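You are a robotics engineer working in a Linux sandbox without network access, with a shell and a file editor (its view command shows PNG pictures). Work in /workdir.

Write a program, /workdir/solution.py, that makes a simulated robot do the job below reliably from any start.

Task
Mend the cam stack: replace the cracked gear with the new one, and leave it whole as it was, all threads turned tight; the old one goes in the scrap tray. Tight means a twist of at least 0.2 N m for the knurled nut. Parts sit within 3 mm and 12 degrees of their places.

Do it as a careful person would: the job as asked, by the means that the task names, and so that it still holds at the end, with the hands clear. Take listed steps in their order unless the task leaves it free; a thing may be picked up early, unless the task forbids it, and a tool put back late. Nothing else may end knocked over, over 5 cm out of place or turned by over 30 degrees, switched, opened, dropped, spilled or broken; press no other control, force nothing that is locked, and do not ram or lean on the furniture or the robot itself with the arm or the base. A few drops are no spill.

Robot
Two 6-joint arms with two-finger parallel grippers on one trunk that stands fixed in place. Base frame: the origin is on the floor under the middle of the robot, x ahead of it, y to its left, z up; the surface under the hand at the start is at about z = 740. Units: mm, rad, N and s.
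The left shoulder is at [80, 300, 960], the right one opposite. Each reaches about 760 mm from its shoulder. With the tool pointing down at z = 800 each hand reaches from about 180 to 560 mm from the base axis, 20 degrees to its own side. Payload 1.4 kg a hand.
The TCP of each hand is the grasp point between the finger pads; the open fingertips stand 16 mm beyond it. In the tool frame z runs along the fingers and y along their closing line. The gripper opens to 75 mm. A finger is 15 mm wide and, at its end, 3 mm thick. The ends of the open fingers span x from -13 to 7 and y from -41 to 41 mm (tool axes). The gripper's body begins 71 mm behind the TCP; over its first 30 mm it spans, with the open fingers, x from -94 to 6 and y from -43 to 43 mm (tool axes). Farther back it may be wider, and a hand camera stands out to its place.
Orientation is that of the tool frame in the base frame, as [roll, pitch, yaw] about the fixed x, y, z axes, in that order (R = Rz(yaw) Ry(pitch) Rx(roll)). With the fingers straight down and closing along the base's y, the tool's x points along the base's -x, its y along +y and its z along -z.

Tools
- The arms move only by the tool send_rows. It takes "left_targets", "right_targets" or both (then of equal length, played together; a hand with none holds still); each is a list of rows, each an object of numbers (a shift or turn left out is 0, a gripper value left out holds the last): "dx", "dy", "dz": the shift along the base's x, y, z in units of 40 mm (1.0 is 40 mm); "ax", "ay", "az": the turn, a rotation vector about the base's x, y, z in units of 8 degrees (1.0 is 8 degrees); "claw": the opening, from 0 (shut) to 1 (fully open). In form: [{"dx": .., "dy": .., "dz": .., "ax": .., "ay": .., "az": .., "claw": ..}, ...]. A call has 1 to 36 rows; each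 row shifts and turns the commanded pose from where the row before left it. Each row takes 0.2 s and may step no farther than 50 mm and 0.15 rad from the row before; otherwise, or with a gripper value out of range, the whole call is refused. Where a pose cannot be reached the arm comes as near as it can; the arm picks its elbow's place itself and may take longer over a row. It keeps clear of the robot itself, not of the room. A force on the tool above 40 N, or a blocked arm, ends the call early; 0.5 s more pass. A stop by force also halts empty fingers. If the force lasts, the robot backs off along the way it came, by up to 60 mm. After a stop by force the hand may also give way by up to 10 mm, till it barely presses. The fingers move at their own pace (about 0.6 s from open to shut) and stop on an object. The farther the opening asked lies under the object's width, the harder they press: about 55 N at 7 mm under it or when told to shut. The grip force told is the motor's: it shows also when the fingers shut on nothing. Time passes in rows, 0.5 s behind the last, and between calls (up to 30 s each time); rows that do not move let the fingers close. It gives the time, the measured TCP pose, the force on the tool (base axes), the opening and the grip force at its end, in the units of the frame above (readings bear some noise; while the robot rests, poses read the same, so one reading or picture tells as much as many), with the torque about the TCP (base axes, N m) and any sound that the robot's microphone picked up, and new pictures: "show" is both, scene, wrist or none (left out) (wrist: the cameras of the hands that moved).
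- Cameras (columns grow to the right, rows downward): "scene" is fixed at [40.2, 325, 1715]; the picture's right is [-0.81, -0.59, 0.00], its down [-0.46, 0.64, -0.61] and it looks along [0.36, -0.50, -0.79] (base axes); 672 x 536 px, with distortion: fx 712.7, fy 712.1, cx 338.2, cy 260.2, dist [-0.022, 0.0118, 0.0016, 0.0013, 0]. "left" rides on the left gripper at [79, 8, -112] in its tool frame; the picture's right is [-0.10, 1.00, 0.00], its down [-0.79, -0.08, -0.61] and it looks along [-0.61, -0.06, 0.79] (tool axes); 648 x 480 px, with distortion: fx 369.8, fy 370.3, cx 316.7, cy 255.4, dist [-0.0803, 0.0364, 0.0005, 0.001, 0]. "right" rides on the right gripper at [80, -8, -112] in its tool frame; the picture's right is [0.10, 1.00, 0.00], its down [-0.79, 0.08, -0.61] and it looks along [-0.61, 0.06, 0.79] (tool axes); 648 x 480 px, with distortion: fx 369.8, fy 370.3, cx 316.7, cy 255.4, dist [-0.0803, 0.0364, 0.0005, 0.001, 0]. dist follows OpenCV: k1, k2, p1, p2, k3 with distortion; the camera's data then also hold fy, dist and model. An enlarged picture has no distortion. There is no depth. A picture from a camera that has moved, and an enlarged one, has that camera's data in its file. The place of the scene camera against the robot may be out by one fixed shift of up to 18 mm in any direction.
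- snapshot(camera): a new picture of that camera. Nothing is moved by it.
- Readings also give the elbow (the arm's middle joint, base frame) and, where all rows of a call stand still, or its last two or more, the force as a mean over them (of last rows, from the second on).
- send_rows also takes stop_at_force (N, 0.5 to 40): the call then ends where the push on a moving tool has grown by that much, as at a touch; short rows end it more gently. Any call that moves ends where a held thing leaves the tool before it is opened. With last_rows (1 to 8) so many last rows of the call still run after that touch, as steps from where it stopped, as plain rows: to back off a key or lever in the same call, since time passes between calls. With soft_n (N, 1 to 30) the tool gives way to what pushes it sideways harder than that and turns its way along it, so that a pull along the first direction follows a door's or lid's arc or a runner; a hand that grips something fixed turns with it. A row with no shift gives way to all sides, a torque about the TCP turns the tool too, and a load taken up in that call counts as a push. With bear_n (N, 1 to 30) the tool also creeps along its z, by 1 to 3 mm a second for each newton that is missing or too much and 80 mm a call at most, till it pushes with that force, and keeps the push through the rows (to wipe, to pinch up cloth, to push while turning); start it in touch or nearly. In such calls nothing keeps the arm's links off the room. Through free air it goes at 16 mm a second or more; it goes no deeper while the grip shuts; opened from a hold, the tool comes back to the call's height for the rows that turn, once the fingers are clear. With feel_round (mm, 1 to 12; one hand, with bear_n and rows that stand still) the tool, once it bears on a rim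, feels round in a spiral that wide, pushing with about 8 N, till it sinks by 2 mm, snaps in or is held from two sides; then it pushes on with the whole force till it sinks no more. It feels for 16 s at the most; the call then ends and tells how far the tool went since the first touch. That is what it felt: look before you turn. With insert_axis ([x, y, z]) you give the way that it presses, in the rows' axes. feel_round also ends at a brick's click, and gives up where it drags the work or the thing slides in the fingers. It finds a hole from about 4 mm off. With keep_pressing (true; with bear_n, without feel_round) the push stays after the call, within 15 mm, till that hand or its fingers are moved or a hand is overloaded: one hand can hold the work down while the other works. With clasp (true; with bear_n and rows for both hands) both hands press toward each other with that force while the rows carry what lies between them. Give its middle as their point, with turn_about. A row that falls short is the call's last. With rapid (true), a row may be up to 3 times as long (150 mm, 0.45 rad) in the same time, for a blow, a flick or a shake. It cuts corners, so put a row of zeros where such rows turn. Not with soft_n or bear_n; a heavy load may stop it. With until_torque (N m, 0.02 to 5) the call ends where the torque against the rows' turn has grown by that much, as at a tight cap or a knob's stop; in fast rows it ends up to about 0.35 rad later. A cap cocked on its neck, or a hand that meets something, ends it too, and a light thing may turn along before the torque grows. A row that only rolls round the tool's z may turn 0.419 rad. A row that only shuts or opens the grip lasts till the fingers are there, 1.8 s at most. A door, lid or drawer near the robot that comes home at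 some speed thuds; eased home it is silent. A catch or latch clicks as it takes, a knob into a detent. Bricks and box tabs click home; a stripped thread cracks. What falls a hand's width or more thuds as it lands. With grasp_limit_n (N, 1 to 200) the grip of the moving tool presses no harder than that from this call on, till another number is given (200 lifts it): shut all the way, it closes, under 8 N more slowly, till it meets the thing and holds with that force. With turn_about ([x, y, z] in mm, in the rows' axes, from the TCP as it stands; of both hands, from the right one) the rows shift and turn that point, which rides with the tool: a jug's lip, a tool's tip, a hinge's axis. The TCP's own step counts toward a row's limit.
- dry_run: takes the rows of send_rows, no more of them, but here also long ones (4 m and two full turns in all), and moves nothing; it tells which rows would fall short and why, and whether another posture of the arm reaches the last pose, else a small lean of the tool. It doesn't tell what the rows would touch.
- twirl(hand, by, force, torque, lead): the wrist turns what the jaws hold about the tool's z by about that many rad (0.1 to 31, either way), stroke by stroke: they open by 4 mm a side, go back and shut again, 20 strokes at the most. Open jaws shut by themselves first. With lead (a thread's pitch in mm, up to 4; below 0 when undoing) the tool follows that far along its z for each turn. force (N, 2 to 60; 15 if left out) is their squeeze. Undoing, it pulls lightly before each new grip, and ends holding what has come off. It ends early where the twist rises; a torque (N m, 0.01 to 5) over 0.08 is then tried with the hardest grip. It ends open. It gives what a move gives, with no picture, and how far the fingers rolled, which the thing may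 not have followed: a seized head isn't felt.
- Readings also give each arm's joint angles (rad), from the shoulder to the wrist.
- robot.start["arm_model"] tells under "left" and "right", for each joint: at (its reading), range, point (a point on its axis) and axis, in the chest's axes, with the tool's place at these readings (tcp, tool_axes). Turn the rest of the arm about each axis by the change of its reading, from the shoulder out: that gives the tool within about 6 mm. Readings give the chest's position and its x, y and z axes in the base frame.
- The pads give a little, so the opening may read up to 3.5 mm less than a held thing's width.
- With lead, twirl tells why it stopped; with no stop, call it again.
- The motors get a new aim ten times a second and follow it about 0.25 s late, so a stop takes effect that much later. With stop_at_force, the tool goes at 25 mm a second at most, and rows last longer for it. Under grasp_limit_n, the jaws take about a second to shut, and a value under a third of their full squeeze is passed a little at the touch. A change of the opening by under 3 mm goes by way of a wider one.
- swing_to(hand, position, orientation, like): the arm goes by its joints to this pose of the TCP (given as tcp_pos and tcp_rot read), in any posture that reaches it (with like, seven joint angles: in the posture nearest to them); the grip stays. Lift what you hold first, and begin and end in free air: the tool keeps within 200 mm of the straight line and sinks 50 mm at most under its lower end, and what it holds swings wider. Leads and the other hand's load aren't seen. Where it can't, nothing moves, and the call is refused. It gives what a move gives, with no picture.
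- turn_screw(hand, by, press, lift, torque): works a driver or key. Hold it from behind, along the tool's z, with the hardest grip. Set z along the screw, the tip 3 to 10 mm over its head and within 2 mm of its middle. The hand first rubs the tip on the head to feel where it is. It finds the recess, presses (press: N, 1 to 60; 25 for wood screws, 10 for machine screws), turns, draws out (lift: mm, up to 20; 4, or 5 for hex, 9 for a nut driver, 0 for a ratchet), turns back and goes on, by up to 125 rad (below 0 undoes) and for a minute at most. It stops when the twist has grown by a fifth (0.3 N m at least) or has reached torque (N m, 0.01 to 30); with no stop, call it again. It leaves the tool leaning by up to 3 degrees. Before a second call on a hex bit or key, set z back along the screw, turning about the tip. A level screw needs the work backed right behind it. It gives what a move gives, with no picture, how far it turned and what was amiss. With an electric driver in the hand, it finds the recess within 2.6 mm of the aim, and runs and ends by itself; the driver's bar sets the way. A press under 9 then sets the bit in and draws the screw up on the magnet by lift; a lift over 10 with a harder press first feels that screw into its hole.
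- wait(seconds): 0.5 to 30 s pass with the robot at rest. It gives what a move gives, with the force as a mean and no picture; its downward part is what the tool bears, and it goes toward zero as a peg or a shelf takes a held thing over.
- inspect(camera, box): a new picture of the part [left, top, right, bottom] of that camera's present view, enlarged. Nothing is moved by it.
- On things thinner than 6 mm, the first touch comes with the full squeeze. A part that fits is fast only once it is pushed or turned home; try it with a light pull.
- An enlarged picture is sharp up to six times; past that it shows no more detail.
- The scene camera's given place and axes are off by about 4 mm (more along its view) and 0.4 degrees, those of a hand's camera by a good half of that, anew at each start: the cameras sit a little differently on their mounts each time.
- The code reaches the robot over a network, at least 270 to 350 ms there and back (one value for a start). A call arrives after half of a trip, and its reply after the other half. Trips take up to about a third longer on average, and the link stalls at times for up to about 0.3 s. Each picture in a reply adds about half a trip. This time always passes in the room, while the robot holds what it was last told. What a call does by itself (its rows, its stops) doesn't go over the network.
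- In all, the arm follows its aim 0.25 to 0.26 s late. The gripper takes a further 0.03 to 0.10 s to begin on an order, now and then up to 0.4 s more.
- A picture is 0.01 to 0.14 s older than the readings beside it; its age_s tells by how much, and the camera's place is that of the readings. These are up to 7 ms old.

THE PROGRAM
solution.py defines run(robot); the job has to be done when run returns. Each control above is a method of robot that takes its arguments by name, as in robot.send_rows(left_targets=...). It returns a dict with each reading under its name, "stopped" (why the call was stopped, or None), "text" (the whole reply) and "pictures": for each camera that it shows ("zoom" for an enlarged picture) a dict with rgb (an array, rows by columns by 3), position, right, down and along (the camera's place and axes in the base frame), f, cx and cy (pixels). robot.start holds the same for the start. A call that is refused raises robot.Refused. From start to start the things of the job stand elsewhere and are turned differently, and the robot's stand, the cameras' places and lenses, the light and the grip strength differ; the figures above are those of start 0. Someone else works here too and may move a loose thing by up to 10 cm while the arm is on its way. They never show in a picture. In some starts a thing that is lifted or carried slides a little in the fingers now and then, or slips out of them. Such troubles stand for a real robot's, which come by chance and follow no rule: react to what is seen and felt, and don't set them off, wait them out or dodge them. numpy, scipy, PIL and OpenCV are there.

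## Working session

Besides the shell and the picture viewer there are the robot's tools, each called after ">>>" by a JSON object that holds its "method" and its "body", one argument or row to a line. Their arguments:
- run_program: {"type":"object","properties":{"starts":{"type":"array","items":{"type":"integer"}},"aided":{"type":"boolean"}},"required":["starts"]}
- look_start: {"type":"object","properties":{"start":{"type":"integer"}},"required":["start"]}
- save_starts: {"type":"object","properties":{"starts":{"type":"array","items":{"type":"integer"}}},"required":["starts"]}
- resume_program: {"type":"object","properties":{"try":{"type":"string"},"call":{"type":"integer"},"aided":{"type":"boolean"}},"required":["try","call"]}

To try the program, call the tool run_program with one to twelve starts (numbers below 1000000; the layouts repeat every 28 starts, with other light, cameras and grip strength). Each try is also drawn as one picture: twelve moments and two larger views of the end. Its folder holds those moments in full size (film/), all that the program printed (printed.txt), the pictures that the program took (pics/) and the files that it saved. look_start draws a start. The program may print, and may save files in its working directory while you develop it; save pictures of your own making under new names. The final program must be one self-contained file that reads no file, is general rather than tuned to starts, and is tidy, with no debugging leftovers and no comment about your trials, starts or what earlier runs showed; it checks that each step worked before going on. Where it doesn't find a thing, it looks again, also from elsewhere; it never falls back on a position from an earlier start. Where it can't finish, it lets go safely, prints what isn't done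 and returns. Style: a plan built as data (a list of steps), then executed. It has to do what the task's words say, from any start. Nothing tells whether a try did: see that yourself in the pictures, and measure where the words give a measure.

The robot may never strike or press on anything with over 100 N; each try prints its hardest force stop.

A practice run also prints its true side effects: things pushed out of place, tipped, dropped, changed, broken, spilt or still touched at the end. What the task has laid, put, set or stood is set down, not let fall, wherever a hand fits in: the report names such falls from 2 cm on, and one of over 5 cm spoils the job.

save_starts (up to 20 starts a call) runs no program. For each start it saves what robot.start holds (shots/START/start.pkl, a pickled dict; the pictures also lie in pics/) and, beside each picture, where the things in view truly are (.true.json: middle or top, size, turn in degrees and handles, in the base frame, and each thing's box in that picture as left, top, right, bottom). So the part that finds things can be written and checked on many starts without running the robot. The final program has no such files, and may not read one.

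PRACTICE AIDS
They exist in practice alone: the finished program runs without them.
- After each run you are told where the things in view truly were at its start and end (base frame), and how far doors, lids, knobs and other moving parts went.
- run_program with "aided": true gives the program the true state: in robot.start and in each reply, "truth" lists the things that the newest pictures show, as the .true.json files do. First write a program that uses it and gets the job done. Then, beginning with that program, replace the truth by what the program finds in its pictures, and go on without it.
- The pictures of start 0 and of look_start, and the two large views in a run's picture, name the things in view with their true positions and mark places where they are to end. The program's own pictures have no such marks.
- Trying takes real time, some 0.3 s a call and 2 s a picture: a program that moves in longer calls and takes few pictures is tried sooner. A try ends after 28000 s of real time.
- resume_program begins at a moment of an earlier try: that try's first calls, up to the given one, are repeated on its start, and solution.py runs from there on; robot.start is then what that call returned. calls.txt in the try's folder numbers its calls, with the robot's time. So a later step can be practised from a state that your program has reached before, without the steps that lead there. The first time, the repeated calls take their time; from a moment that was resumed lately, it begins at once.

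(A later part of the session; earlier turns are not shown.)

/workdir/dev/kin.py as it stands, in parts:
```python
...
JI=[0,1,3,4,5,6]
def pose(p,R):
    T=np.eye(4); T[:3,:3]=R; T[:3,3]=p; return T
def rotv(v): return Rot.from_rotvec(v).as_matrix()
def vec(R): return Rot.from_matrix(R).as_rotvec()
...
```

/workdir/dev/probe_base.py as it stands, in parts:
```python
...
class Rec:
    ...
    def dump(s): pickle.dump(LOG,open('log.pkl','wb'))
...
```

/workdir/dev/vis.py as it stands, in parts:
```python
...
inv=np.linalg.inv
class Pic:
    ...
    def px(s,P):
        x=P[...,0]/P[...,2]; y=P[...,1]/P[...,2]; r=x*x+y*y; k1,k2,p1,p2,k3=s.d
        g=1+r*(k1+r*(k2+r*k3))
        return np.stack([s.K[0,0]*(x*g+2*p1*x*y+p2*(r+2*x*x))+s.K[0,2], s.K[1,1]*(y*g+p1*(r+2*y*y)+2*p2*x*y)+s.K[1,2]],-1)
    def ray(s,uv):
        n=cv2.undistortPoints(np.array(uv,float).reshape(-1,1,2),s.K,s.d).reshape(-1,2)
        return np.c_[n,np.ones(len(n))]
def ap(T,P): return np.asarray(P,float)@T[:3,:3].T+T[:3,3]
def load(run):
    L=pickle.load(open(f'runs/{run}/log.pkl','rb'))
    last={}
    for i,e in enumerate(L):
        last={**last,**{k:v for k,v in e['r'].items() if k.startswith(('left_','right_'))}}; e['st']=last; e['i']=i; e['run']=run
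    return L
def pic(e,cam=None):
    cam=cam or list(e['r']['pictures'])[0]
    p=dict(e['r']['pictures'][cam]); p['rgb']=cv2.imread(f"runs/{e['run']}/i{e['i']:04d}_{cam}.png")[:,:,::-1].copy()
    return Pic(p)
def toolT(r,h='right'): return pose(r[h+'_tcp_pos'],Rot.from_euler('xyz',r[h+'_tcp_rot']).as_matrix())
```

View /workdir/tmp/m.png

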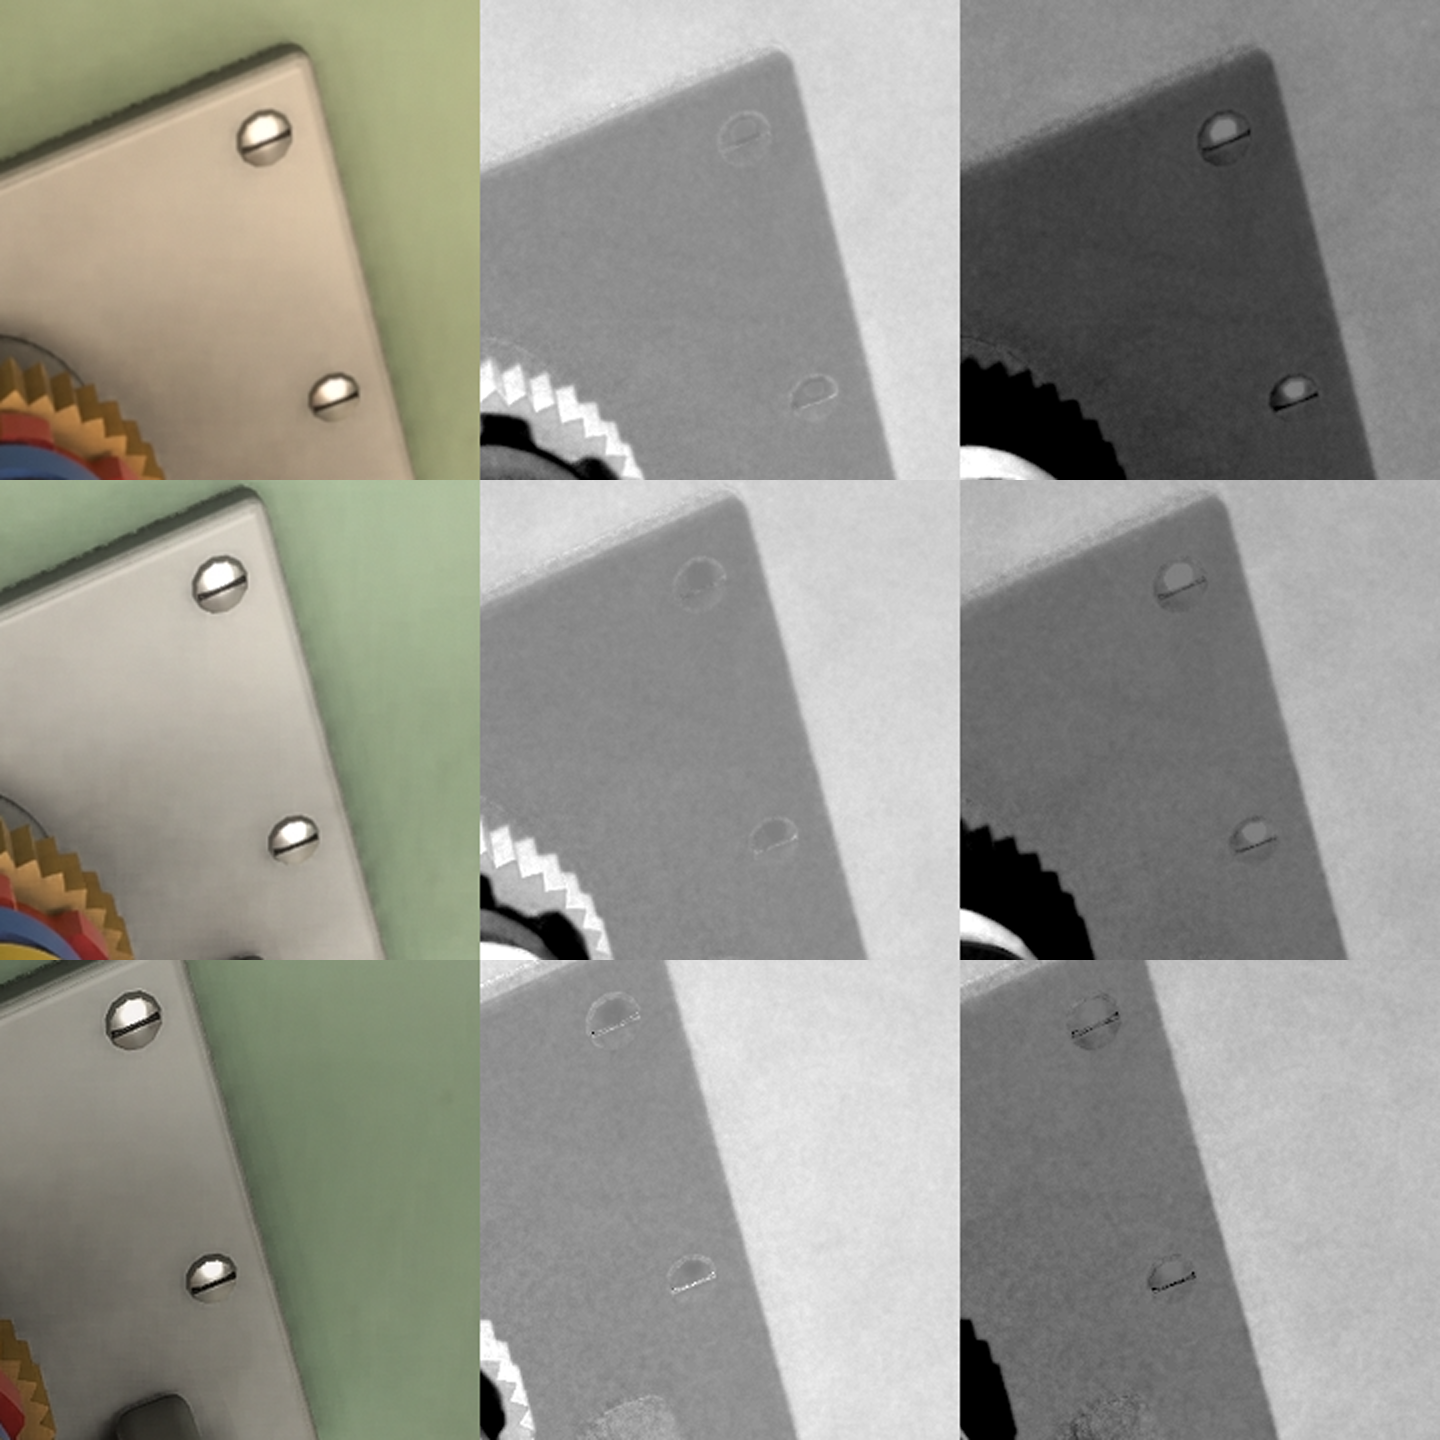

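```bash
cd /workdir; cat >> dev/vis.py <<'E'
from scipy.optimize import least_squares
def chroma(rgb):
    lg=np.log(cv2.GaussianBlur(rgb.astype(np.float32),(0,0),0.7)+4)
    return lg[...,1]-(lg[...,0]+lg[...,2])/2, lg[...,0]-lg[...,2], lg.mean(2)
def samp(img,uv):
    return cv2.remap(img,uv[...,0].astype(np.float32),uv[...,1].astype(np.float32),cv2.INTER_LINEAR,borderMode=cv2.BORDER_CONSTANT,borderValue=np.nan)
def plate_model(cam,x0=-36,x1=52,w=62,top=748,rho=2.0):
    P=[];Tn=[];N=[];ID=[]
    for k,(a,b,n) in enumerate([((x0,-w),(x0,w),(-1,0)),((x1,-w),(x1,w),(1,0)),((x0,w),(x1,w),(0,1)),((x0,-w),(x1,-w),(0,-1))]):
        a=np.array([*a,top]);b=np.array([*b,top]);n=np.array([*n,0.]);L=np.linalg.norm(b-a);t=(b-a)/L
        for s in np.arange(5,L-4,2.):
            c=a+t*s-rho*n-[0,0,rho]; v=cam-c; m=np.cross(v,t); m/=np.linalg.norm(m); m*=np.sign(m@n)
            facing=(v@n)/v[2]
            P.append(c+rho*(m if m[2]>0 else n));Tn.append(t);N.append(n);ID.append((k,facing))
    return np.array(P),np.array(Tn),np.array(N),np.array(ID)
def find_plate(p,T,R,G,**kw):
    """T: camera in stack frame"""
    P,Tn,N,ID=plate_model(T[:3,3],**kw); Ti=inv(T)
    uv=p.px(ap(Ti,P)); t=p.px(ap(Ti,P+Tn*.1))-uv; n=np.c_[t[:,1],-t[:,0]]; n/=np.linalg.norm(n,axis=1)[:,None]
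    n*=np.sign(((p.px(ap(Ti,P+N*.1))-uv)*n).sum(1))[:,None]
    s=np.arange(-R-5,R+5.1,.5); pr=samp(G[0],uv[:,None]+n[:,None]*s[None,:,None]); br=samp(G[2],uv[:,None]+n[:,None]*s[None,:,None])
    out=[]
    for i in range(len(P)):
        g=pr[i]; d=g[4:]-g[:-4]; d=np.nan_to_num(d[8:-8]); j=int(np.argmax(d))+10
        gi,go=g[j-10:j-5].mean(),g[j+6:j+11].mean()
        if not(go-gi>0.1 and abs(gi)<0.07 and go<0.3 and br[i,j-10:j-5].mean()>4.1): continue
        h=(gi+go)/2; seg=np.clip((g[j-6:j+7]-gi)/(go-gi),-.2,1.2); e=s[j+6]+.25-seg.sum()*.5
        out.append((i,*(uv[i]+n[i]*e),*n[i]))
    o=np.array(out).reshape(-1,5); i=o[:,0].astype(int)
    return i,o[:,1:3],o[:,3:5],P,ID
def bump(T,x,c=(0,0,800.)):
    R=rotv(x[3:6]); c=np.array(c); return pose(c-R@c+x[:3],R)@T
E
cat > t.py <<'E'
import sys; sys.path.insert(0,'dev')
from vis import *
def nut_tip(p,G,uv0):
    g,rb,br=G
    m=((g>0.3)&(rb>1.1)).astype(np.uint8)
    s=p.f/150
    # tip: neutral blob enclosed by brass
    n,lab,st,cen=cv2.connectedComponentsWithStats((rb<0.75).astype(np.uint8))
    best=None
    for k in range(1,n):
        if not 0.3*28*s*s/2<st[k,4]<3*28*s*s: continue
        ring=cen[k]+7*s*np.c_[np.cos(np.arange(20)*.314),np.sin(np.arange(20)*.314)]
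        sc=np.nan_to_num(samp(m.astype(np.float32),ring[None])).mean()
        if sc>0.8 and np.linalg.norm(cen[k]-uv0)<p.f*0.15: best=cen[k]
    return best
ims=[]
res={}
for run in ['004_start10','004_start2','004_start5']:
  L=load(run); c=np.array([t for t in L[0]['r']['truth'] if t['name']=='cracked gear'][0]['centre'])*[1,1,0]
  obs=[]
  for e in L[1:33:2]:
    p=pic(e); G=chroma(p.rgb); T=pose(-c,np.eye(3))@p.T; T0=T.copy()
    u0=p.px(ap(inv(T),[0,0,872.5])); tip=nut_tip(p,G,u0)
    if tip is None: print(e['i'],'no tip'); continue
    a=p.ray(tip)[0]; b=p.ray(u0)[0]; T=T@pose([0,0,0],Rot.align_vectors([b],[a])[0].as_matrix())
    for R in [22,14,8,4,3]:
        i,q,n,P,ID=find_plate(p,T,R,G)
        w=np.where(ID[i,1]>0.05,0.3,1)
        def f(x):
            Ti=inv(bump(T,x)); D=bump(T,x)@inv(T0)
            return np.r_[((p.px(ap(Ti,P[i]))-q)*n).sum(1)*w/(R/3),5*(p.px(ap(Ti,[0,0,872.5]))-tip),vec(D[:3,:3])*10,(bump(T,x)[:3,3]-T0[:3,3])/20]
        r=least_squares(f,np.zeros(6),loss='soft_l1' if R>10 else 'cauchy',f_scale=1,x_scale=[1,1,1,.01,.01,.01]); T=bump(T,r.x)
    rr=((p.px(ap(inv(T),P[i]))-q)*n).sum(1)
    Tt=pose(c,np.eye(3))@T@inv(p.T)@toolT(e['r']); Tr=toolT(e['r'])
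    print(e['i'],len(i),[round(np.median(rr[ID[i,0]==k]),2) if (ID[i,0]==k).any() else None for k in range(4)],'dTCP',Tt[:3,3]-Tr[:3,3],'rot',np.degrees(vec(Tt[:3,:3]@Tr[:3,:3].T)),'q',np.degrees(np.array(e['r']['right_joint angles'])[JI]).round())
    obs.append((e['i'],pose(c,np.eye(3))@T,len(i)))
    im=p.rgb.copy()
    for u in p.px(ap(inv(T),P)): cv2.circle(im,tuple(np.round(u).astype(int)),0,(255,0,0))
    for u in q: cv2.circle(im,tuple(np.round(u).astype(int)),0,(0,0,255))
    cv2.circle(im,tuple(np.round(tip).astype(int)),2,(0,0,255)); ims.append(im[:400,150:500])
  res[run]=obs
pickle.dump(res,open('tmp/obs.pkl','wb'))
cv2.imwrite('tmp/m.png',np.vstack([np.hstack(ims[k:k+5]) for k in (0,5,10)])[:,:,::-1])
E
python3 t.py 2>&1 | sed 's/np.float64//g'
```

```text
1 no tip
3 no tip
5 140 [(-0.16), (-2.06), (0.01), (0.03)] dTCP [ 0.77 -4.33 -1.86] rot [-0.82  1.33  0.9 ] q [23. 40. 69. 71. 90. 23.]
7 135 [(-0.27), (-2.19), (0.01), (0.03)] dTCP [ 0.02 -4.3  -2.44] rot [-0.52  1.62  1.05] q [20. 38. 73. 70. 90. 50.]
9 138 [(-0.51), (-5.57), (0.02), (0.05)] dTCP [-1.34 -3.34 -2.03] rot [-0.42  1.31  1.06] q [18. 43. 61. 75. 90. 63.]
11 127 [(-0.04), (-0.18), (0.02), (3.86)] dTCP [-1.19 -6.45 -9.39] rot [1.17 1.69 0.94] q [17. 38. 72. 71. 90. 97.]
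13 139 [(-0.07), (-0.01), (3.5), (0.02)] dTCP [ 0.92 -0.71 -9.01] rot [-2.96  0.76  0.55] q [ 28.  43.  61.  77.  90. -72.]
15 no tip
17 no tip
19 no tip
21 no tip
23 no tip
25 no tip
27 no tip
29 139 [(-0.16), (-2.15), (0.01), (0.02)] dTCP [ 0.02 -4.06 -2.45] rot [-0.61  1.41  0.97] q [20. 36. 72. 71. 90. 50.]
31 137 [(-0.48), (-5.51), (0.06), (0.02)] dTCP [-1.26 -3.29 -2.17] rot [-0.38  1.31  1.03] q [18. 44. 60. 75. 90. 62.]
1 no tip
3 no tip
5 140 [(-0.38), (-1.81), (0.05), (0.04)] dTCP [0.6  0.95 0.86] rot [-0.16 -0.9   0.46] q [28. 45. 59. 75. 90. 28.]
7 141 [(-0.26), (-2.51), (0.02), (0.05)] dTCP [0.55 0.39 0.07] rot [ 0.05 -0.87  0.53] q [26. 42. 65. 73. 90. 56.]
9 132 [(-0.25), (-2.81), (0.04), (0.06)] dTCP [-0.41  0.71  1.4 ] rot [ 0.02 -1.21  0.52] q [24. 50. 51. 79. 90. 68.]
11 137 [(-0.04), (-0.13), (0.01), (4.03)] dTCP [ 0.93 -4.22 -5.14] rot [ 1.41 -0.78  0.32] q [ 23.  42.  65.  74.  90. 103.]
13 87 [None, (-0.58), (0.03), (0.04)] dTCP [ 2.94 -1.    1.62] rot [-0.02  2.43  0.06] q [25. 58. 34. 88. 90. 33.]
15 144 [(-0.2), (-1.1), (0.01), (0.0)] dTCP [0.36 1.27 0.85] rot [-0.12 -0.86  0.46] q [20. 32. 83. 65. 90. 66.]
17 no tip
19 no tip
21 no tip
23 no tip
25 no tip
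27 no tip
29 no tip
31 no tip
1 no tip
3 no tip
5 no tip
7 141 [(-0.59), (-1.66), (0.07), (0.06)] dTCP [ 1.76  7.33 -1.61] rot [ 0.48 -4.42  0.88] q [26. 43. 65. 73. 90. 56.]
9 134 [(-0.24), (-2.62), (0.02), (0.05)] dTCP [ 0.57  6.46 -0.73] rot [ 0.43 -4.76  0.94] q [24. 49. 51. 79. 90. 68.]
11 134 [(-0.07), (-0.4), (0.48), (3.61)] dTCP [ 1.94  0.33 -4.85] rot [ 1.86 -4.31  0.66] q [ 23.  42.  64.  74.  90. 103.]
13 149 [(0.1), (0.07), (-0.01), (0.04)] dTCP [ 0.4   6.14 -2.48] rot [ 0.23 -4.85  0.51] q [25. 59. 32. 88. 90. 32.]
15 142 [(-0.61), (-1.47), (0.05), (0.07)] dTCP [ 2.19  5.21 -1.95] rot [-0.13 -4.12  0.84] q [20. 32. 85. 64. 90. 66.]
17 no tip
19 89 [(-0.09), (-0.02), None, (0.04)] dTCP [5.9  1.94 0.08] rot [ 0.6  -3.14  0.1 ] q [ 23.  23. 109.  48.  90. 117.]
21 89 [(-0.08), (-0.08), None, (0.01)] dTCP [5.59 2.65 2.02] rot [ 0.64 -2.88 -0.16] q [ 24.  20. 114.  41.  92. 117.]
23 no tip
25 no tip
27 no tip
29 no tip
31 no tip
```

View /workdir/tmp/m.png

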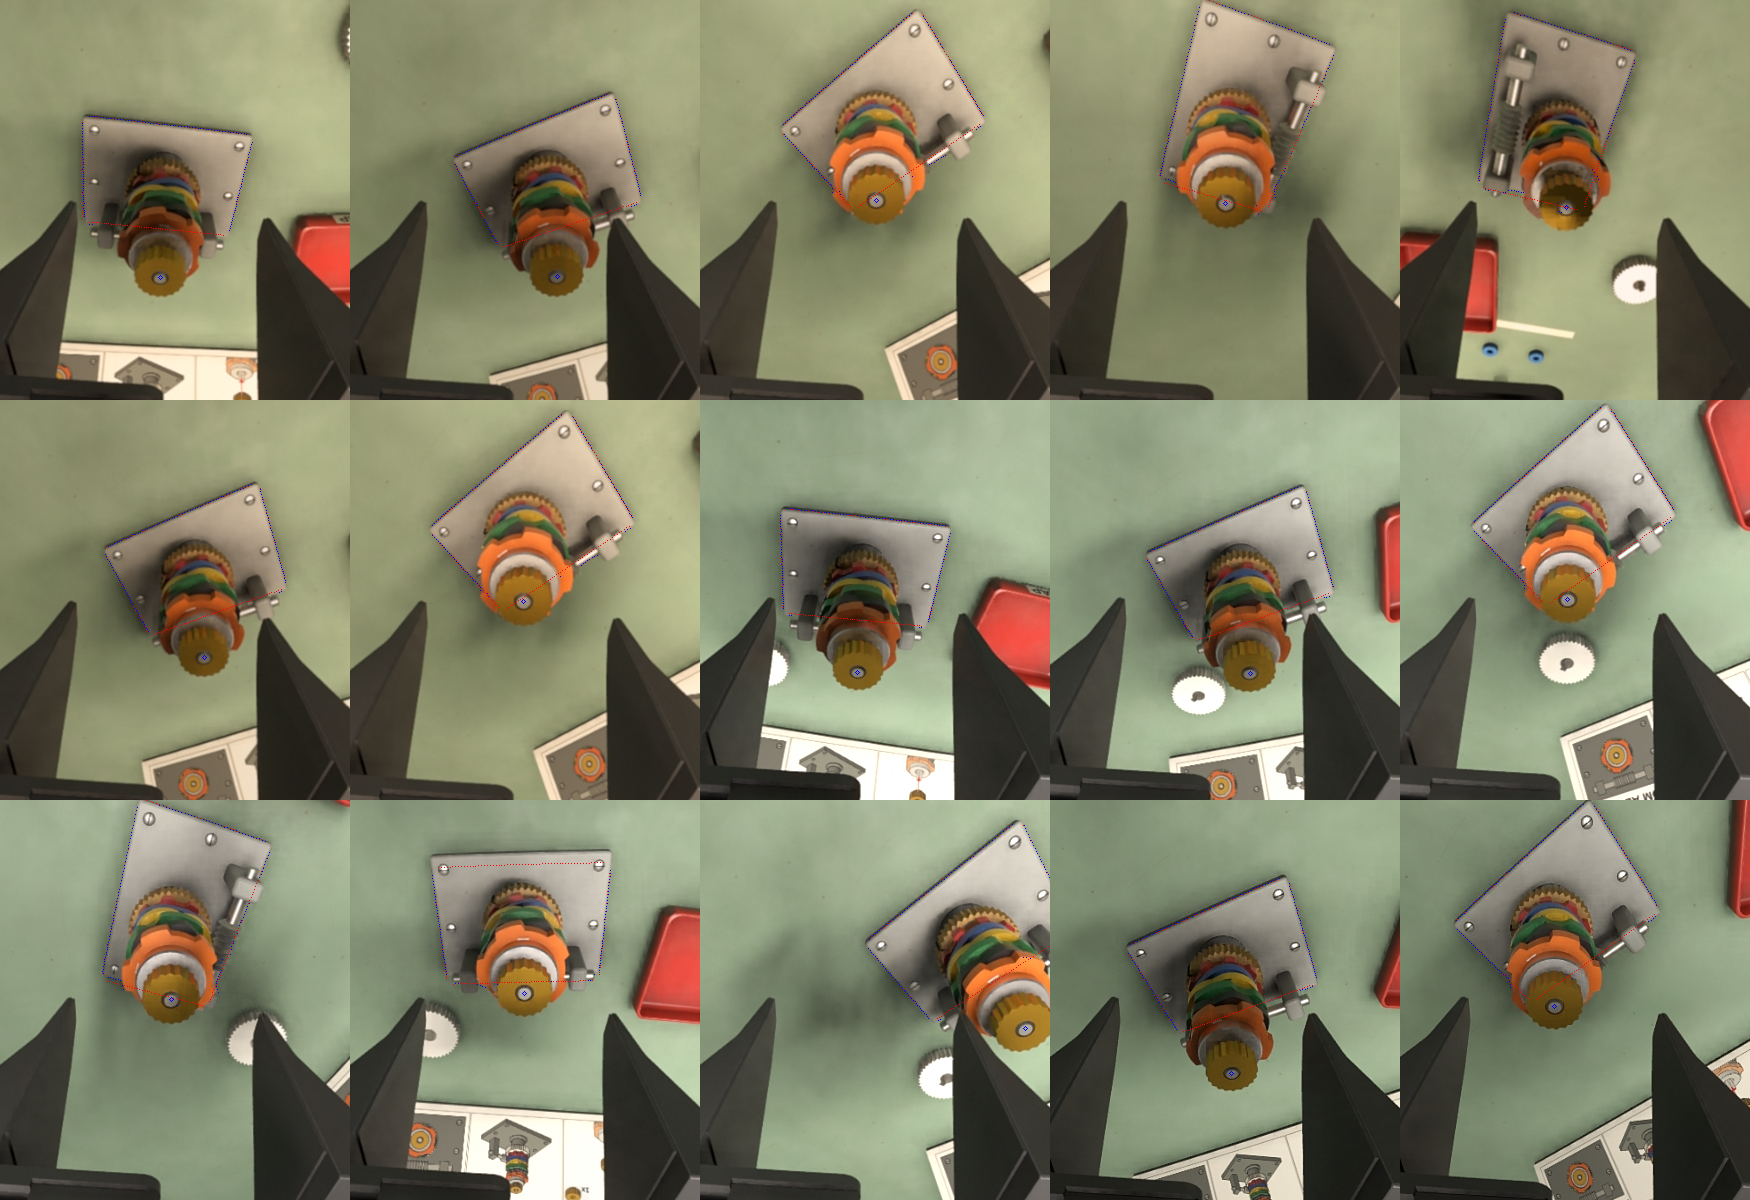

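```bash
cd /workdir; cat > t2.py <<'E'
import sys; sys.path.insert(0,'dev')
from vis import *
exec(open('t.py').read().split('ims=[]')[0].split('from vis import *')[1])
res=pickle.load(open('tmp/obs.pkl','rb'))
V=[]
for run,obs in res.items():
    L=load(run); c=np.array([t for t in L[0]['r']['truth'] if t['name']=='cracked gear'][0]['centre'])*[1,1,0]
    for i,T,n in obs:
        if n<100: continue
        e=L[i]; p=pic(e); G=chroma(p.rgb); T=pose(-c,np.eye(3))@T
        V.append(dict(p=p,G=G,T=T,tip=nut_tip(p,G,p.px(ap(inv(T),[0,0,872.5]))),e=e,c=c))
g=np.array([-36,53,62,748,2.])
names=['x0','x1','w','top','rho']
from scipy.sparse import lil_matrix
for R in [6,4,3]:
    for v in V: v['o']=find_plate(v['p'],v['T'],R,v['G'],**dict(zip(names,g)))
    def resid(v,T,gg):
        i,q,n,P0,ID=v['o']; 
        # move the model points with the parameters
        P=P0[i].copy(); k=ID[i,0]; d=gg-g
        P[k==0,0]+=d[0];P[k==1,0]+=d[1];P[k==2,1]+=d[2];P[k==3,1]-=d[2];P[:,2]+=d[3]
        fa=ID[i,1]; nz=np.clip(-fa,0,9)/np.hypot(1,fa); P[:,2]+=0
        N=np.array([[-1,0,0],[1,0,0],[0,1,0],[0,-1,0.]])[k.astype(int)]; m=N*np.sqrt(1-nz**2)[:,None]+np.outer(nz,[0,0,1])
        P+=d[4]*(m-N-[0,0,1])
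        w=np.where(fa>0.05,0.3,1); Ti=inv(T)
        return np.r_[((v['p'].px(ap(Ti,P))-q)*n).sum(1)*w,5*(v['p'].px(ap(Ti,[0,0,872.5]))-v['tip'])]
    def f(x): return np.concatenate([resid(v,bump(v['T'],x[5+6*k:11+6*k]),g+x[:5]) for k,v in enumerate(V)]+[[(g[3]+x[3]-748)*30,(g[4]+x[4]-2)*1]])
    r=least_squares(f,np.zeros(5+6*len(V)),loss='soft_l1',f_scale=.3,x_scale='jac',max_nfev=30)
    for k,v in enumerate(V): v['T']=bump(v['T'],r.x[5+6*k:11+6*k]); v['rr']=resid(v,v['T'],g+r.x[:5])
    g=g+r.x[:5]; print(g,np.median(abs(r.fun)))
for v in V:
    e=v['e'];i,q,n,P,ID=v['o']; Tt=pose(v['c'],np.eye(3))@v['T']@inv(v['p'].T)@toolT(e['r']); Tr=toolT(e['r']); rr=v['rr'][:-2]
    print(e['run'],e['i'],np.array([np.median(rr[ID[i,0]==k]) if (ID[i,0]==k).any() else 9 for k in range(4)]),np.array([ID[ID[:,0]==k,1][0] for k in range(4)]),'dTCP',Tt[:3,3]-Tr[:3,3],'rot',np.degrees(vec(Tt[:3,:3]@Tr[:3,:3].T)),np.degrees(np.array(e['r']['right_joint angles'])[JI]).round())
E
time python3 t2.py
```

```text
[-40.33  51.58  63.31 748.     2.13] 0.11048230889223962
[-38.33  52.88  62.57 748.     2.01] 0.1095157541089141
[-37.47  53.23  62.25 748.     1.88] 0.09568809532200359
004_start10 5 [ 0.02  0.23 -0.01 -0.03] [ 0.31 -0.63 -0.26 -0.19] dTCP [-0.25 -4.47 -0.32] rot [-0.81  1.6   0.97] [23. 40. 69. 71. 90. 23.]
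004_start10 7 [ 0.02  0.07 -0.01  0.  ] [ 0.28 -0.6  -0.12 -0.34] dTCP [-0.94 -3.94 -0.92] rot [-0.58  1.88  0.97] [20. 38. 73. 70. 90. 50.]
004_start10 9 [-0.25 -3.43  0.07  0.11] [ 0.1  -0.41 -0.05 -0.4 ] dTCP [-1.39 -3.01 -1.06] rot [-0.46  1.94  1.03] [18. 43. 61. 75. 90. 63.]
004_start10 11 [-0.01  0.1  -0.06 -0.14] [-0.06 -0.27  0.06 -0.52] dTCP [-2.5  -1.46 -1.16] rot [-0.49  1.58  0.85] [17. 38. 72. 71. 90. 97.]
004_start10 13 [ 0.07  0.01 -0.19 -0.1 ] [-0.23 -0.08 -0.51  0.08] dTCP [ 2.77 -6.15 -0.52] rot [-1.31  1.25  0.6 ] [ 28.  43.  61.  77.  90. -72.]
004_start10 29 [-0.02 -2.42  0.    0.02] [ 0.27 -0.58 -0.1  -0.33] dTCP [-0.72 -3.69 -0.89] rot [-0.66  1.77  0.88] [20. 36. 72. 71. 90. 50.]
004_start10 31 [-0.25 -2.99  0.08  0.14] [ 0.09 -0.41 -0.04 -0.4 ] dTCP [-1.31 -2.95 -1.22] rot [-0.42  1.94  1.01] [18. 44. 60. 75. 90. 62.]
004_start2 5 [ 0.01  0.22 -0.02 -0.03] [ 0.33 -0.65 -0.25 -0.2 ] dTCP [-0.54  0.91  2.36] rot [-0.14 -0.74  0.41] [28. 45. 59. 75. 90. 28.]
004_start2 7 [-0.01 -0.03  0.01  0.04] [ 0.3  -0.63 -0.1  -0.35] dTCP [-0.41  0.78  1.56] rot [-0.01 -0.58  0.45] [26. 42. 65. 73. 90. 56.]
004_start2 9 [-0.18 -4.17  0.07  0.1 ] [ 0.11 -0.43 -0.03 -0.41] dTCP [-0.44  1.06  2.32] rot [-0.02 -0.58  0.51] [24. 50. 51. 79. 90. 68.]
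004_start2 11 [ 0.04  0.1  -0.08 -0.27] [-0.04 -0.28  0.07 -0.51] dTCP [-0.58  0.83  2.98] rot [-0.18 -0.93  0.27] [ 23.  42.  65.  74.  90. 103.]
004_start2 15 [ 0.04  0.26 -0.03 -0.04] [ 0.3  -0.64 -0.21 -0.25] dTCP [-0.68  1.3   2.39] rot [-0.14 -0.63  0.5 ] [20. 32. 83. 65. 90. 66.]
004_start5 7 [ 0.04  0.07 -0.04 -0.02] [ 0.33 -0.67 -0.08 -0.39] dTCP [ 0.52  7.86 -0.22] rot [ 0.39 -4.37  0.75] [26. 43. 65. 73. 90. 56.]
004_start5 9 [0.01 0.21 0.01 0.02] [ 0.14 -0.46 -0.02 -0.43] dTCP [0.17 6.98 0.46] rot [ 0.34 -4.37  0.83] [24. 49. 51. 79. 90. 68.]
004_start5 11 [ 0.04  0.15 -0.08 -0.1 ] [-0.02 -0.31  0.08 -0.53] dTCP [0.19 5.16 2.55] rot [ 0.46 -4.48  0.62] [ 23.  42.  64.  74.  90. 103.]
004_start5 13 [ 0.03  1.58 -0.03  0.01] [ 0.21 -0.53 -0.21 -0.24] dTCP [-0.15  6.19 -1.24] rot [ 0.22 -4.43  0.52] [25. 59. 32. 88. 90. 32.]
004_start5 15 [ 0.08  0.26 -0.01 -0.05] [ 0.36 -0.71 -0.22 -0.27] dTCP [ 0.7   5.28 -0.58] rot [-0.16 -4.17  0.83] [20. 32. 85. 64. 90. 66.]
real	0m13.525s
user	0m18.759s
sys	0m0.173s
```

```bash
cd /workdir; cat > t.py <<'E'
import sys; sys.path.insert(0,'dev')
from vis import *
L=load('004_start10'); p=pic(L[11])
a=(255*(p.rgb/255.)**0.6).astype(np.uint8)
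A=cv2.resize(a[180:480,20:640],None,fx=3,fy=3,interpolation=cv2.INTER_CUBIC)
MOUNT=pose([79.55,-7.55,-111.85],Rot.from_euler('xyz',[-37.75,0,84.39],degrees=True).as_matrix())
for y in (-37.5,37.5):
  for P in [(0,y,0),(7,y,16),(-13,y,16),(7,y,0),(-13,y,0),(7,y,-30),(7,y,-60),(6,y,-71),(-30,y,-20),(-50,y,-40)]:
    u=(p.px(ap(inv(MOUNT),P))-[20,180]+.5)*3-.5
    cv2.circle(A,tuple(u.astype(int)),3,(255,0,0),-1); cv2.putText(A,f'{P[0]},{P[2]}',tuple(u.astype(int)+[5,0]),0,.45,(255,0,0))
cv2.imwrite('tmp/m.png',A[:,:,::-1])
E
python3 t.py
```

```text
(no output)
```

View /workdir/tmp/m.png

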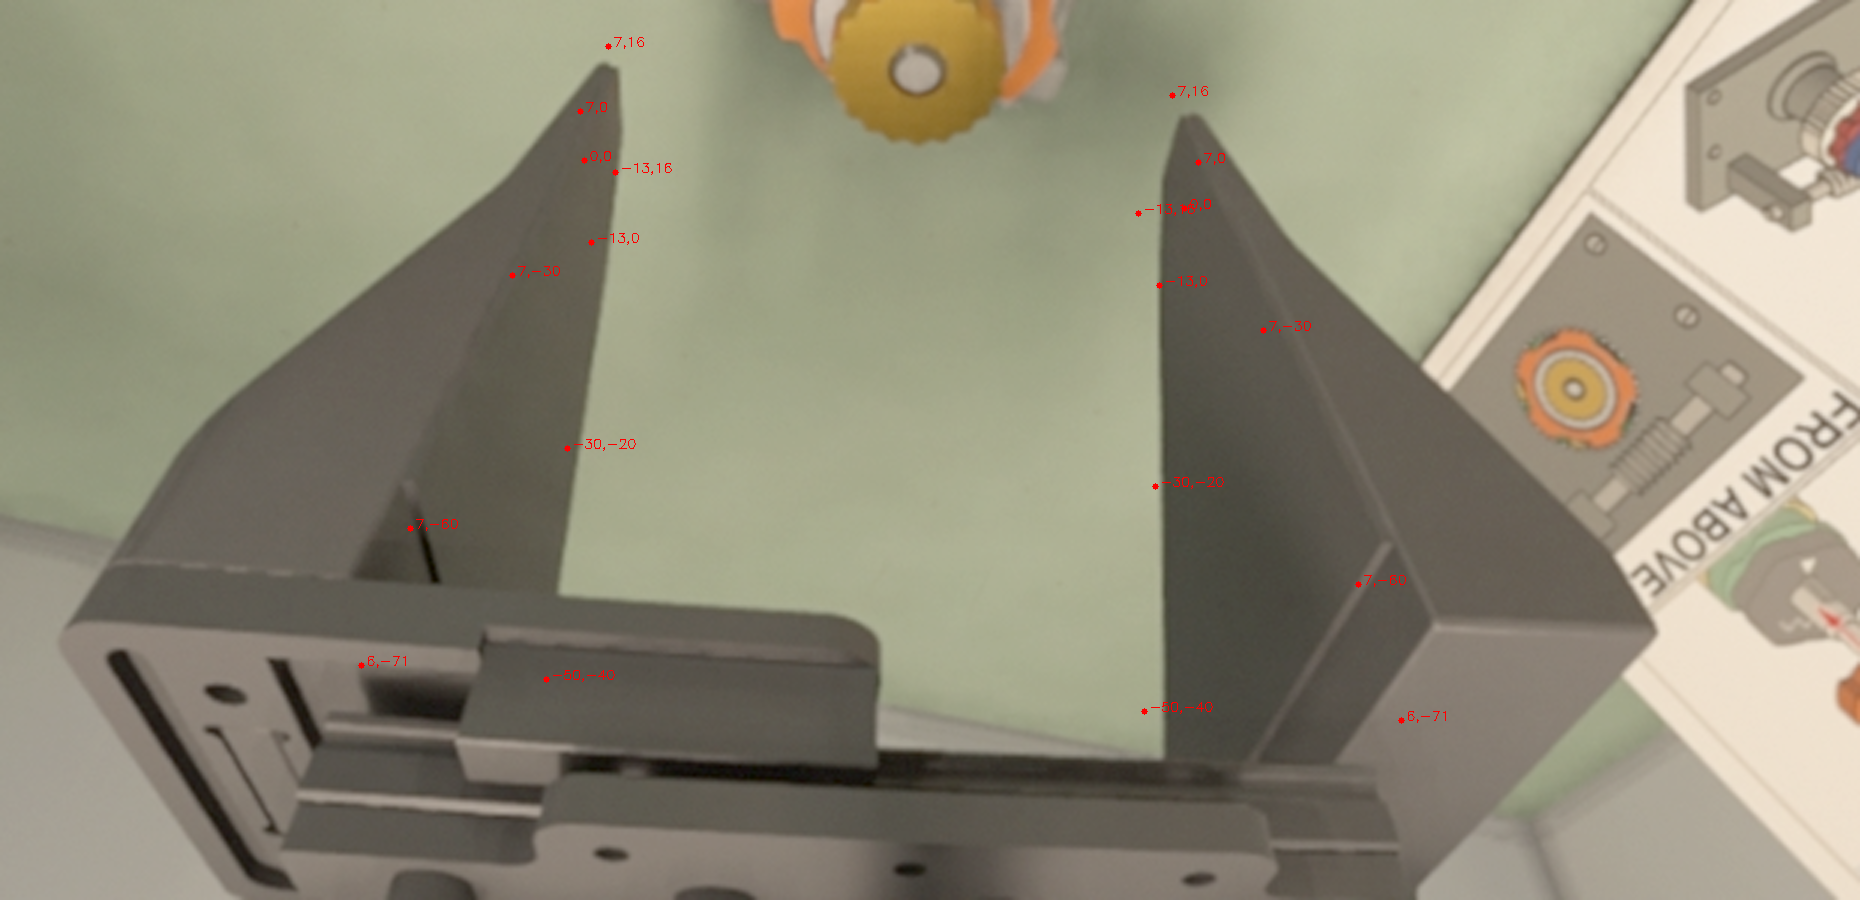

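```bash
cd /workdir; cat > t.py <<'E'
import sys; sys.path.insert(0,'dev')
from vis import *
eul=lambda a: Rot.from_euler('xyz',a,degrees=True).as_matrix()
Ms={'right':[],'left':[]}; V=[]
for s in range(28):
    d=pickle.load(open(f'shots/{s}/start.pkl','rb'))
    for h in Ms:
        p=Pic(d['pictures'][h]); Ms[h].append(inv(toolT(d,h))@p.T); V.append(dict(p=p,h=h,s=s,x=np.zeros(6),lum=cv2.GaussianBlur(p.rgb.astype(np.float32).mean(2),(0,0),.6),gap=d[h+'_finger_gap']))
MO={h:pose(np.mean([m[:3,3] for m in Ms[h]],0),Rot.from_matrix([m[:3,:3] for m in Ms[h]]).mean().as_matrix()) for h in Ms}
for h in MO: print(h,MO[h][:3,3],np.degrees(Rot.from_matrix(MO[h][:3,:3]).as_euler('xyz')))
# knots: outer edge y at z; far edge x at z ; near face x
ZO=np.array([12,-4,-12,-28,-44.]); ZF=np.array([14,4,-8,-30.])
g=np.r_[[3,3.8,4.6,10,16],[-9,-13,-20,-45.],5.5]
def model(g):
    P=[];Tn=[];N=[]
    for sg in(-1,1):
        for K,n in((np.c_[np.full(5,g[9]),sg*(37.5+g[:5]),ZO],sg),(np.c_[g[5:9],np.full(4,sg*37.5),ZF],-sg)):
            for a,b in zip(K,K[1:]):
                for t in np.arange(.0625,1,.125): P.append(a+(b-a)*t);Tn.append((b-a)/np.linalg.norm(b-a));N.append([0,n,0])
    return np.array(P),np.array(Tn),np.array(N,float)
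def mount(v,x): return MO[v['h']]@pose(x[:3],rotv(x[3:]))
def find(v,g,R):
    P,Tn,N=model(g); p=v['p']; Ti=inv(mount(v,v['x']))
    uv=p.px(ap(Ti,P)); t=p.px(ap(Ti,P+Tn*.1))-uv; n=np.c_[t[:,1],-t[:,0]]; n/=np.linalg.norm(n,axis=1)[:,None]
    n*=np.sign(((p.px(ap(Ti,P+N*.1))-uv)*n).sum(1))[:,None]
    s=np.arange(-R-3,R+3.1,.5); pr=samp(v['lum'],uv[:,None]+n[:,None]*s[None,:,None]); out=[]
    for i,b in enumerate(pr):
        lb=np.log(b+20); d=(lb[4:]-lb[:-4])[4:-4]; j=int(np.argmax(d))+6
        gi,go=b[j-6:j-3].mean(),b[j+4:j+7].mean()
        if go<1.4*gi or gi>100: continue
        e=s[j+4]+.25-np.clip((b[j-4:j+5]-gi)/(go-gi),-.2,1.2).sum()*.5
        out.append((i,*(uv[i]+n[i]*e),*n[i]))
    o=np.array(out); return o[:,0].astype(int),o[:,1:3],o[:,3:5]
def resid(v,x,P):
    i,q,n=v['o']; return np.r_[((v['p'].px(ap(inv(mount(v,x)),P[i]))-q)*n).sum(1),x[:3]/2.5*.3,x[3:]/.004*.3]
for R in [16,10,6,4,3,3,3]:
    P=model(g)[0]
    for v in V:
        v['o']=find(v,g,R); v['x']=least_squares(lambda x:resid(v,x,P),v['x'],loss='soft_l1',f_scale=.3,x_scale=[1,1,1,.004,.004,.004]).x
    # schur step on g
    H=np.zeros((10,10));b=np.zeros(10); Pg=[model(g+np.eye(10)[k]*.01)[0] for k in range(10)]
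    for v in V:
        r=resid(v,v['x'],P); w=1/(1+(r/.5)**2)**.5; w[-6:]=1
        A=np.array([(resid(v,v['x'],Q)-r)/.01 for Q in Pg]).T*w[:,None]; B=np.array([(resid(v,v['x']+np.eye(6)[k]*1e-5,P)-r)/1e-5 for k in range(6)]).T*w[:,None]
        A=A-B@np.linalg.lstsq(B,A,rcond=None)[0]; H+=A.T@A;b+=A.T@(r*w)
    g=g-np.linalg.solve(H+.05*np.eye(10),b)
    X=np.array([v['x'] for v in V]); print(R,g,np.median(np.concatenate([abs(resid(v,v['x'],P)) for v in V])),X[:,:3].mean(0),X[:,:3].std(0),np.degrees(X[:,3:].mean(0)),np.degrees(X[:,3:].std(0)))
for v in V[:24:2]: print(v['s'],v['gap'],mount(v,v['x'])[:3,3]-MO[v['h']][:3,3],np.degrees(v['x'][3:]),len(v['o'][0]))
ims=[]
for v in V[:4]:
    A=cv2.resize(v['p'].rgb[180:420,60:560],None,fx=2,fy=2)
    for u in p.px(ap(inv(mount(v,v['x'])),model(g)[0])): cv2.circle(A,tuple(np.round((u-[60,180]+.5)*2-.5).astype(int)),1,(255,0,0),-1)
    ims.append(A)
cv2.imwrite('tmp/m.png',np.vstack([np.hstack(ims[:2]),np.hstack(ims[2:])])[:,:,::-1])
E
time python3 t.py
```

```text
right [  79.56   -7.79 -111.81] [-37.72   0.02  84.4 ]
left [  79.71    7.75 -111.34] [-37.71   0.02  95.6 ]
16 [  2.94   5.3    6.66  12.95  19.62  -7.86 -14.54 -23.88 -37.53   6.44] 0.9824378709369513 [ 0.44  8.45 -2.07] [4.89 1.27 2.82] [ 1.47 -0.11  0.09] [0.44 1.78 0.93]
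10 [  2.42   5.37   6.79  13.11  20.05  -5.24 -14.37 -23.41 -36.74   6.66] 0.25080420081803645 [ 0.15  2.31 -0.57] [1.29 1.38 2.79] [ 0.53 -0.    0.04] [0.19 0.17 0.16]
6 [  2.64   5.43   6.83  13.37  20.09  -6.09 -15.39 -23.66 -37.47   7.31] 0.1353273275834983 [ 0.09  0.54 -1.15] [1.4  1.34 2.81] [-0.19  0.01  0.02] [0.14 0.26 0.16]
4 [  2.58   5.36   6.77  13.32  20.    -6.4  -15.67 -23.77 -37.75   7.35] 0.09765358584072281 [ 0.11  0.04 -0.33] [1.34 1.33 2.81] [0.11 0.01 0.02] [0.14 0.23 0.16]
3 [  2.59   5.36   6.8   13.4   20.05  -6.71 -15.99 -23.93 -38.02   7.47] 0.1002079443169486 [ 0.1  0.  -0.1] [1.36 1.33 2.8 ] [0.13 0.01 0.02] [0.14 0.22 0.15]
3 [  2.6    5.37   6.82  13.43  20.07  -6.83 -16.1  -24.01 -38.15   7.45] 0.10277464668901298 [ 0.1  -0.24  0.18] [1.35 1.33 2.8 ] [0.14 0.01 0.02] [0.14 0.2  0.15]
3 [  2.58   5.35   6.82  13.44  20.07  -6.94 -16.21 -24.08 -38.25   7.49] 0.095773384421022 [ 0.09 -0.25  0.28] [1.36 1.33 2.8 ] [0.15 0.02 0.02] [0.14 0.21 0.16]
0 74.8 [ 3.41 -1.44 -4.35] [-0.11  0.08 -0.2 ] 112
1 75.0 [-0.15 -3.02  1.9 ] [0.04 0.17 0.05] 110
2 75.3 [ 1.29 -0.49 -1.5 ] [-0.02  0.15  0.14] 109
3 74.7 [ 2.88 -1.77 -1.85] [ 0.07  0.27 -0.48] 112
4 75.1 [ 2.04 -0.85  0.79] [ 0.21  0.19 -0.06] 112
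5 74.9 [-1.19  1.45  2.08] [ 0.07  0.01 -0.03] 112
6 74.9 [ 1.17 -0.96  1.68] [ 0.21  0.25 -0.15] 111
7 75.0 [ 0.33 -2.11 -4.47] [ 0.06  0.05 -0.19] 112
8 74.9 [2.96 1.1  0.  ] [-0.08  0.18 -0.29] 111
9 74.8 [ 0.83 -0.44 -0.88] [ 0.11  0.3  -0.  ] 112
10 75.2 [ 0.65 -1.41  1.37] [ 0.27  0.12 -0.18] 111
11 75.0 [-2.19 -0.78  5.05] [0.32 0.16 0.09] 112
real	0m6.448s
user	0m5.430s
sys	0m0.364s
```

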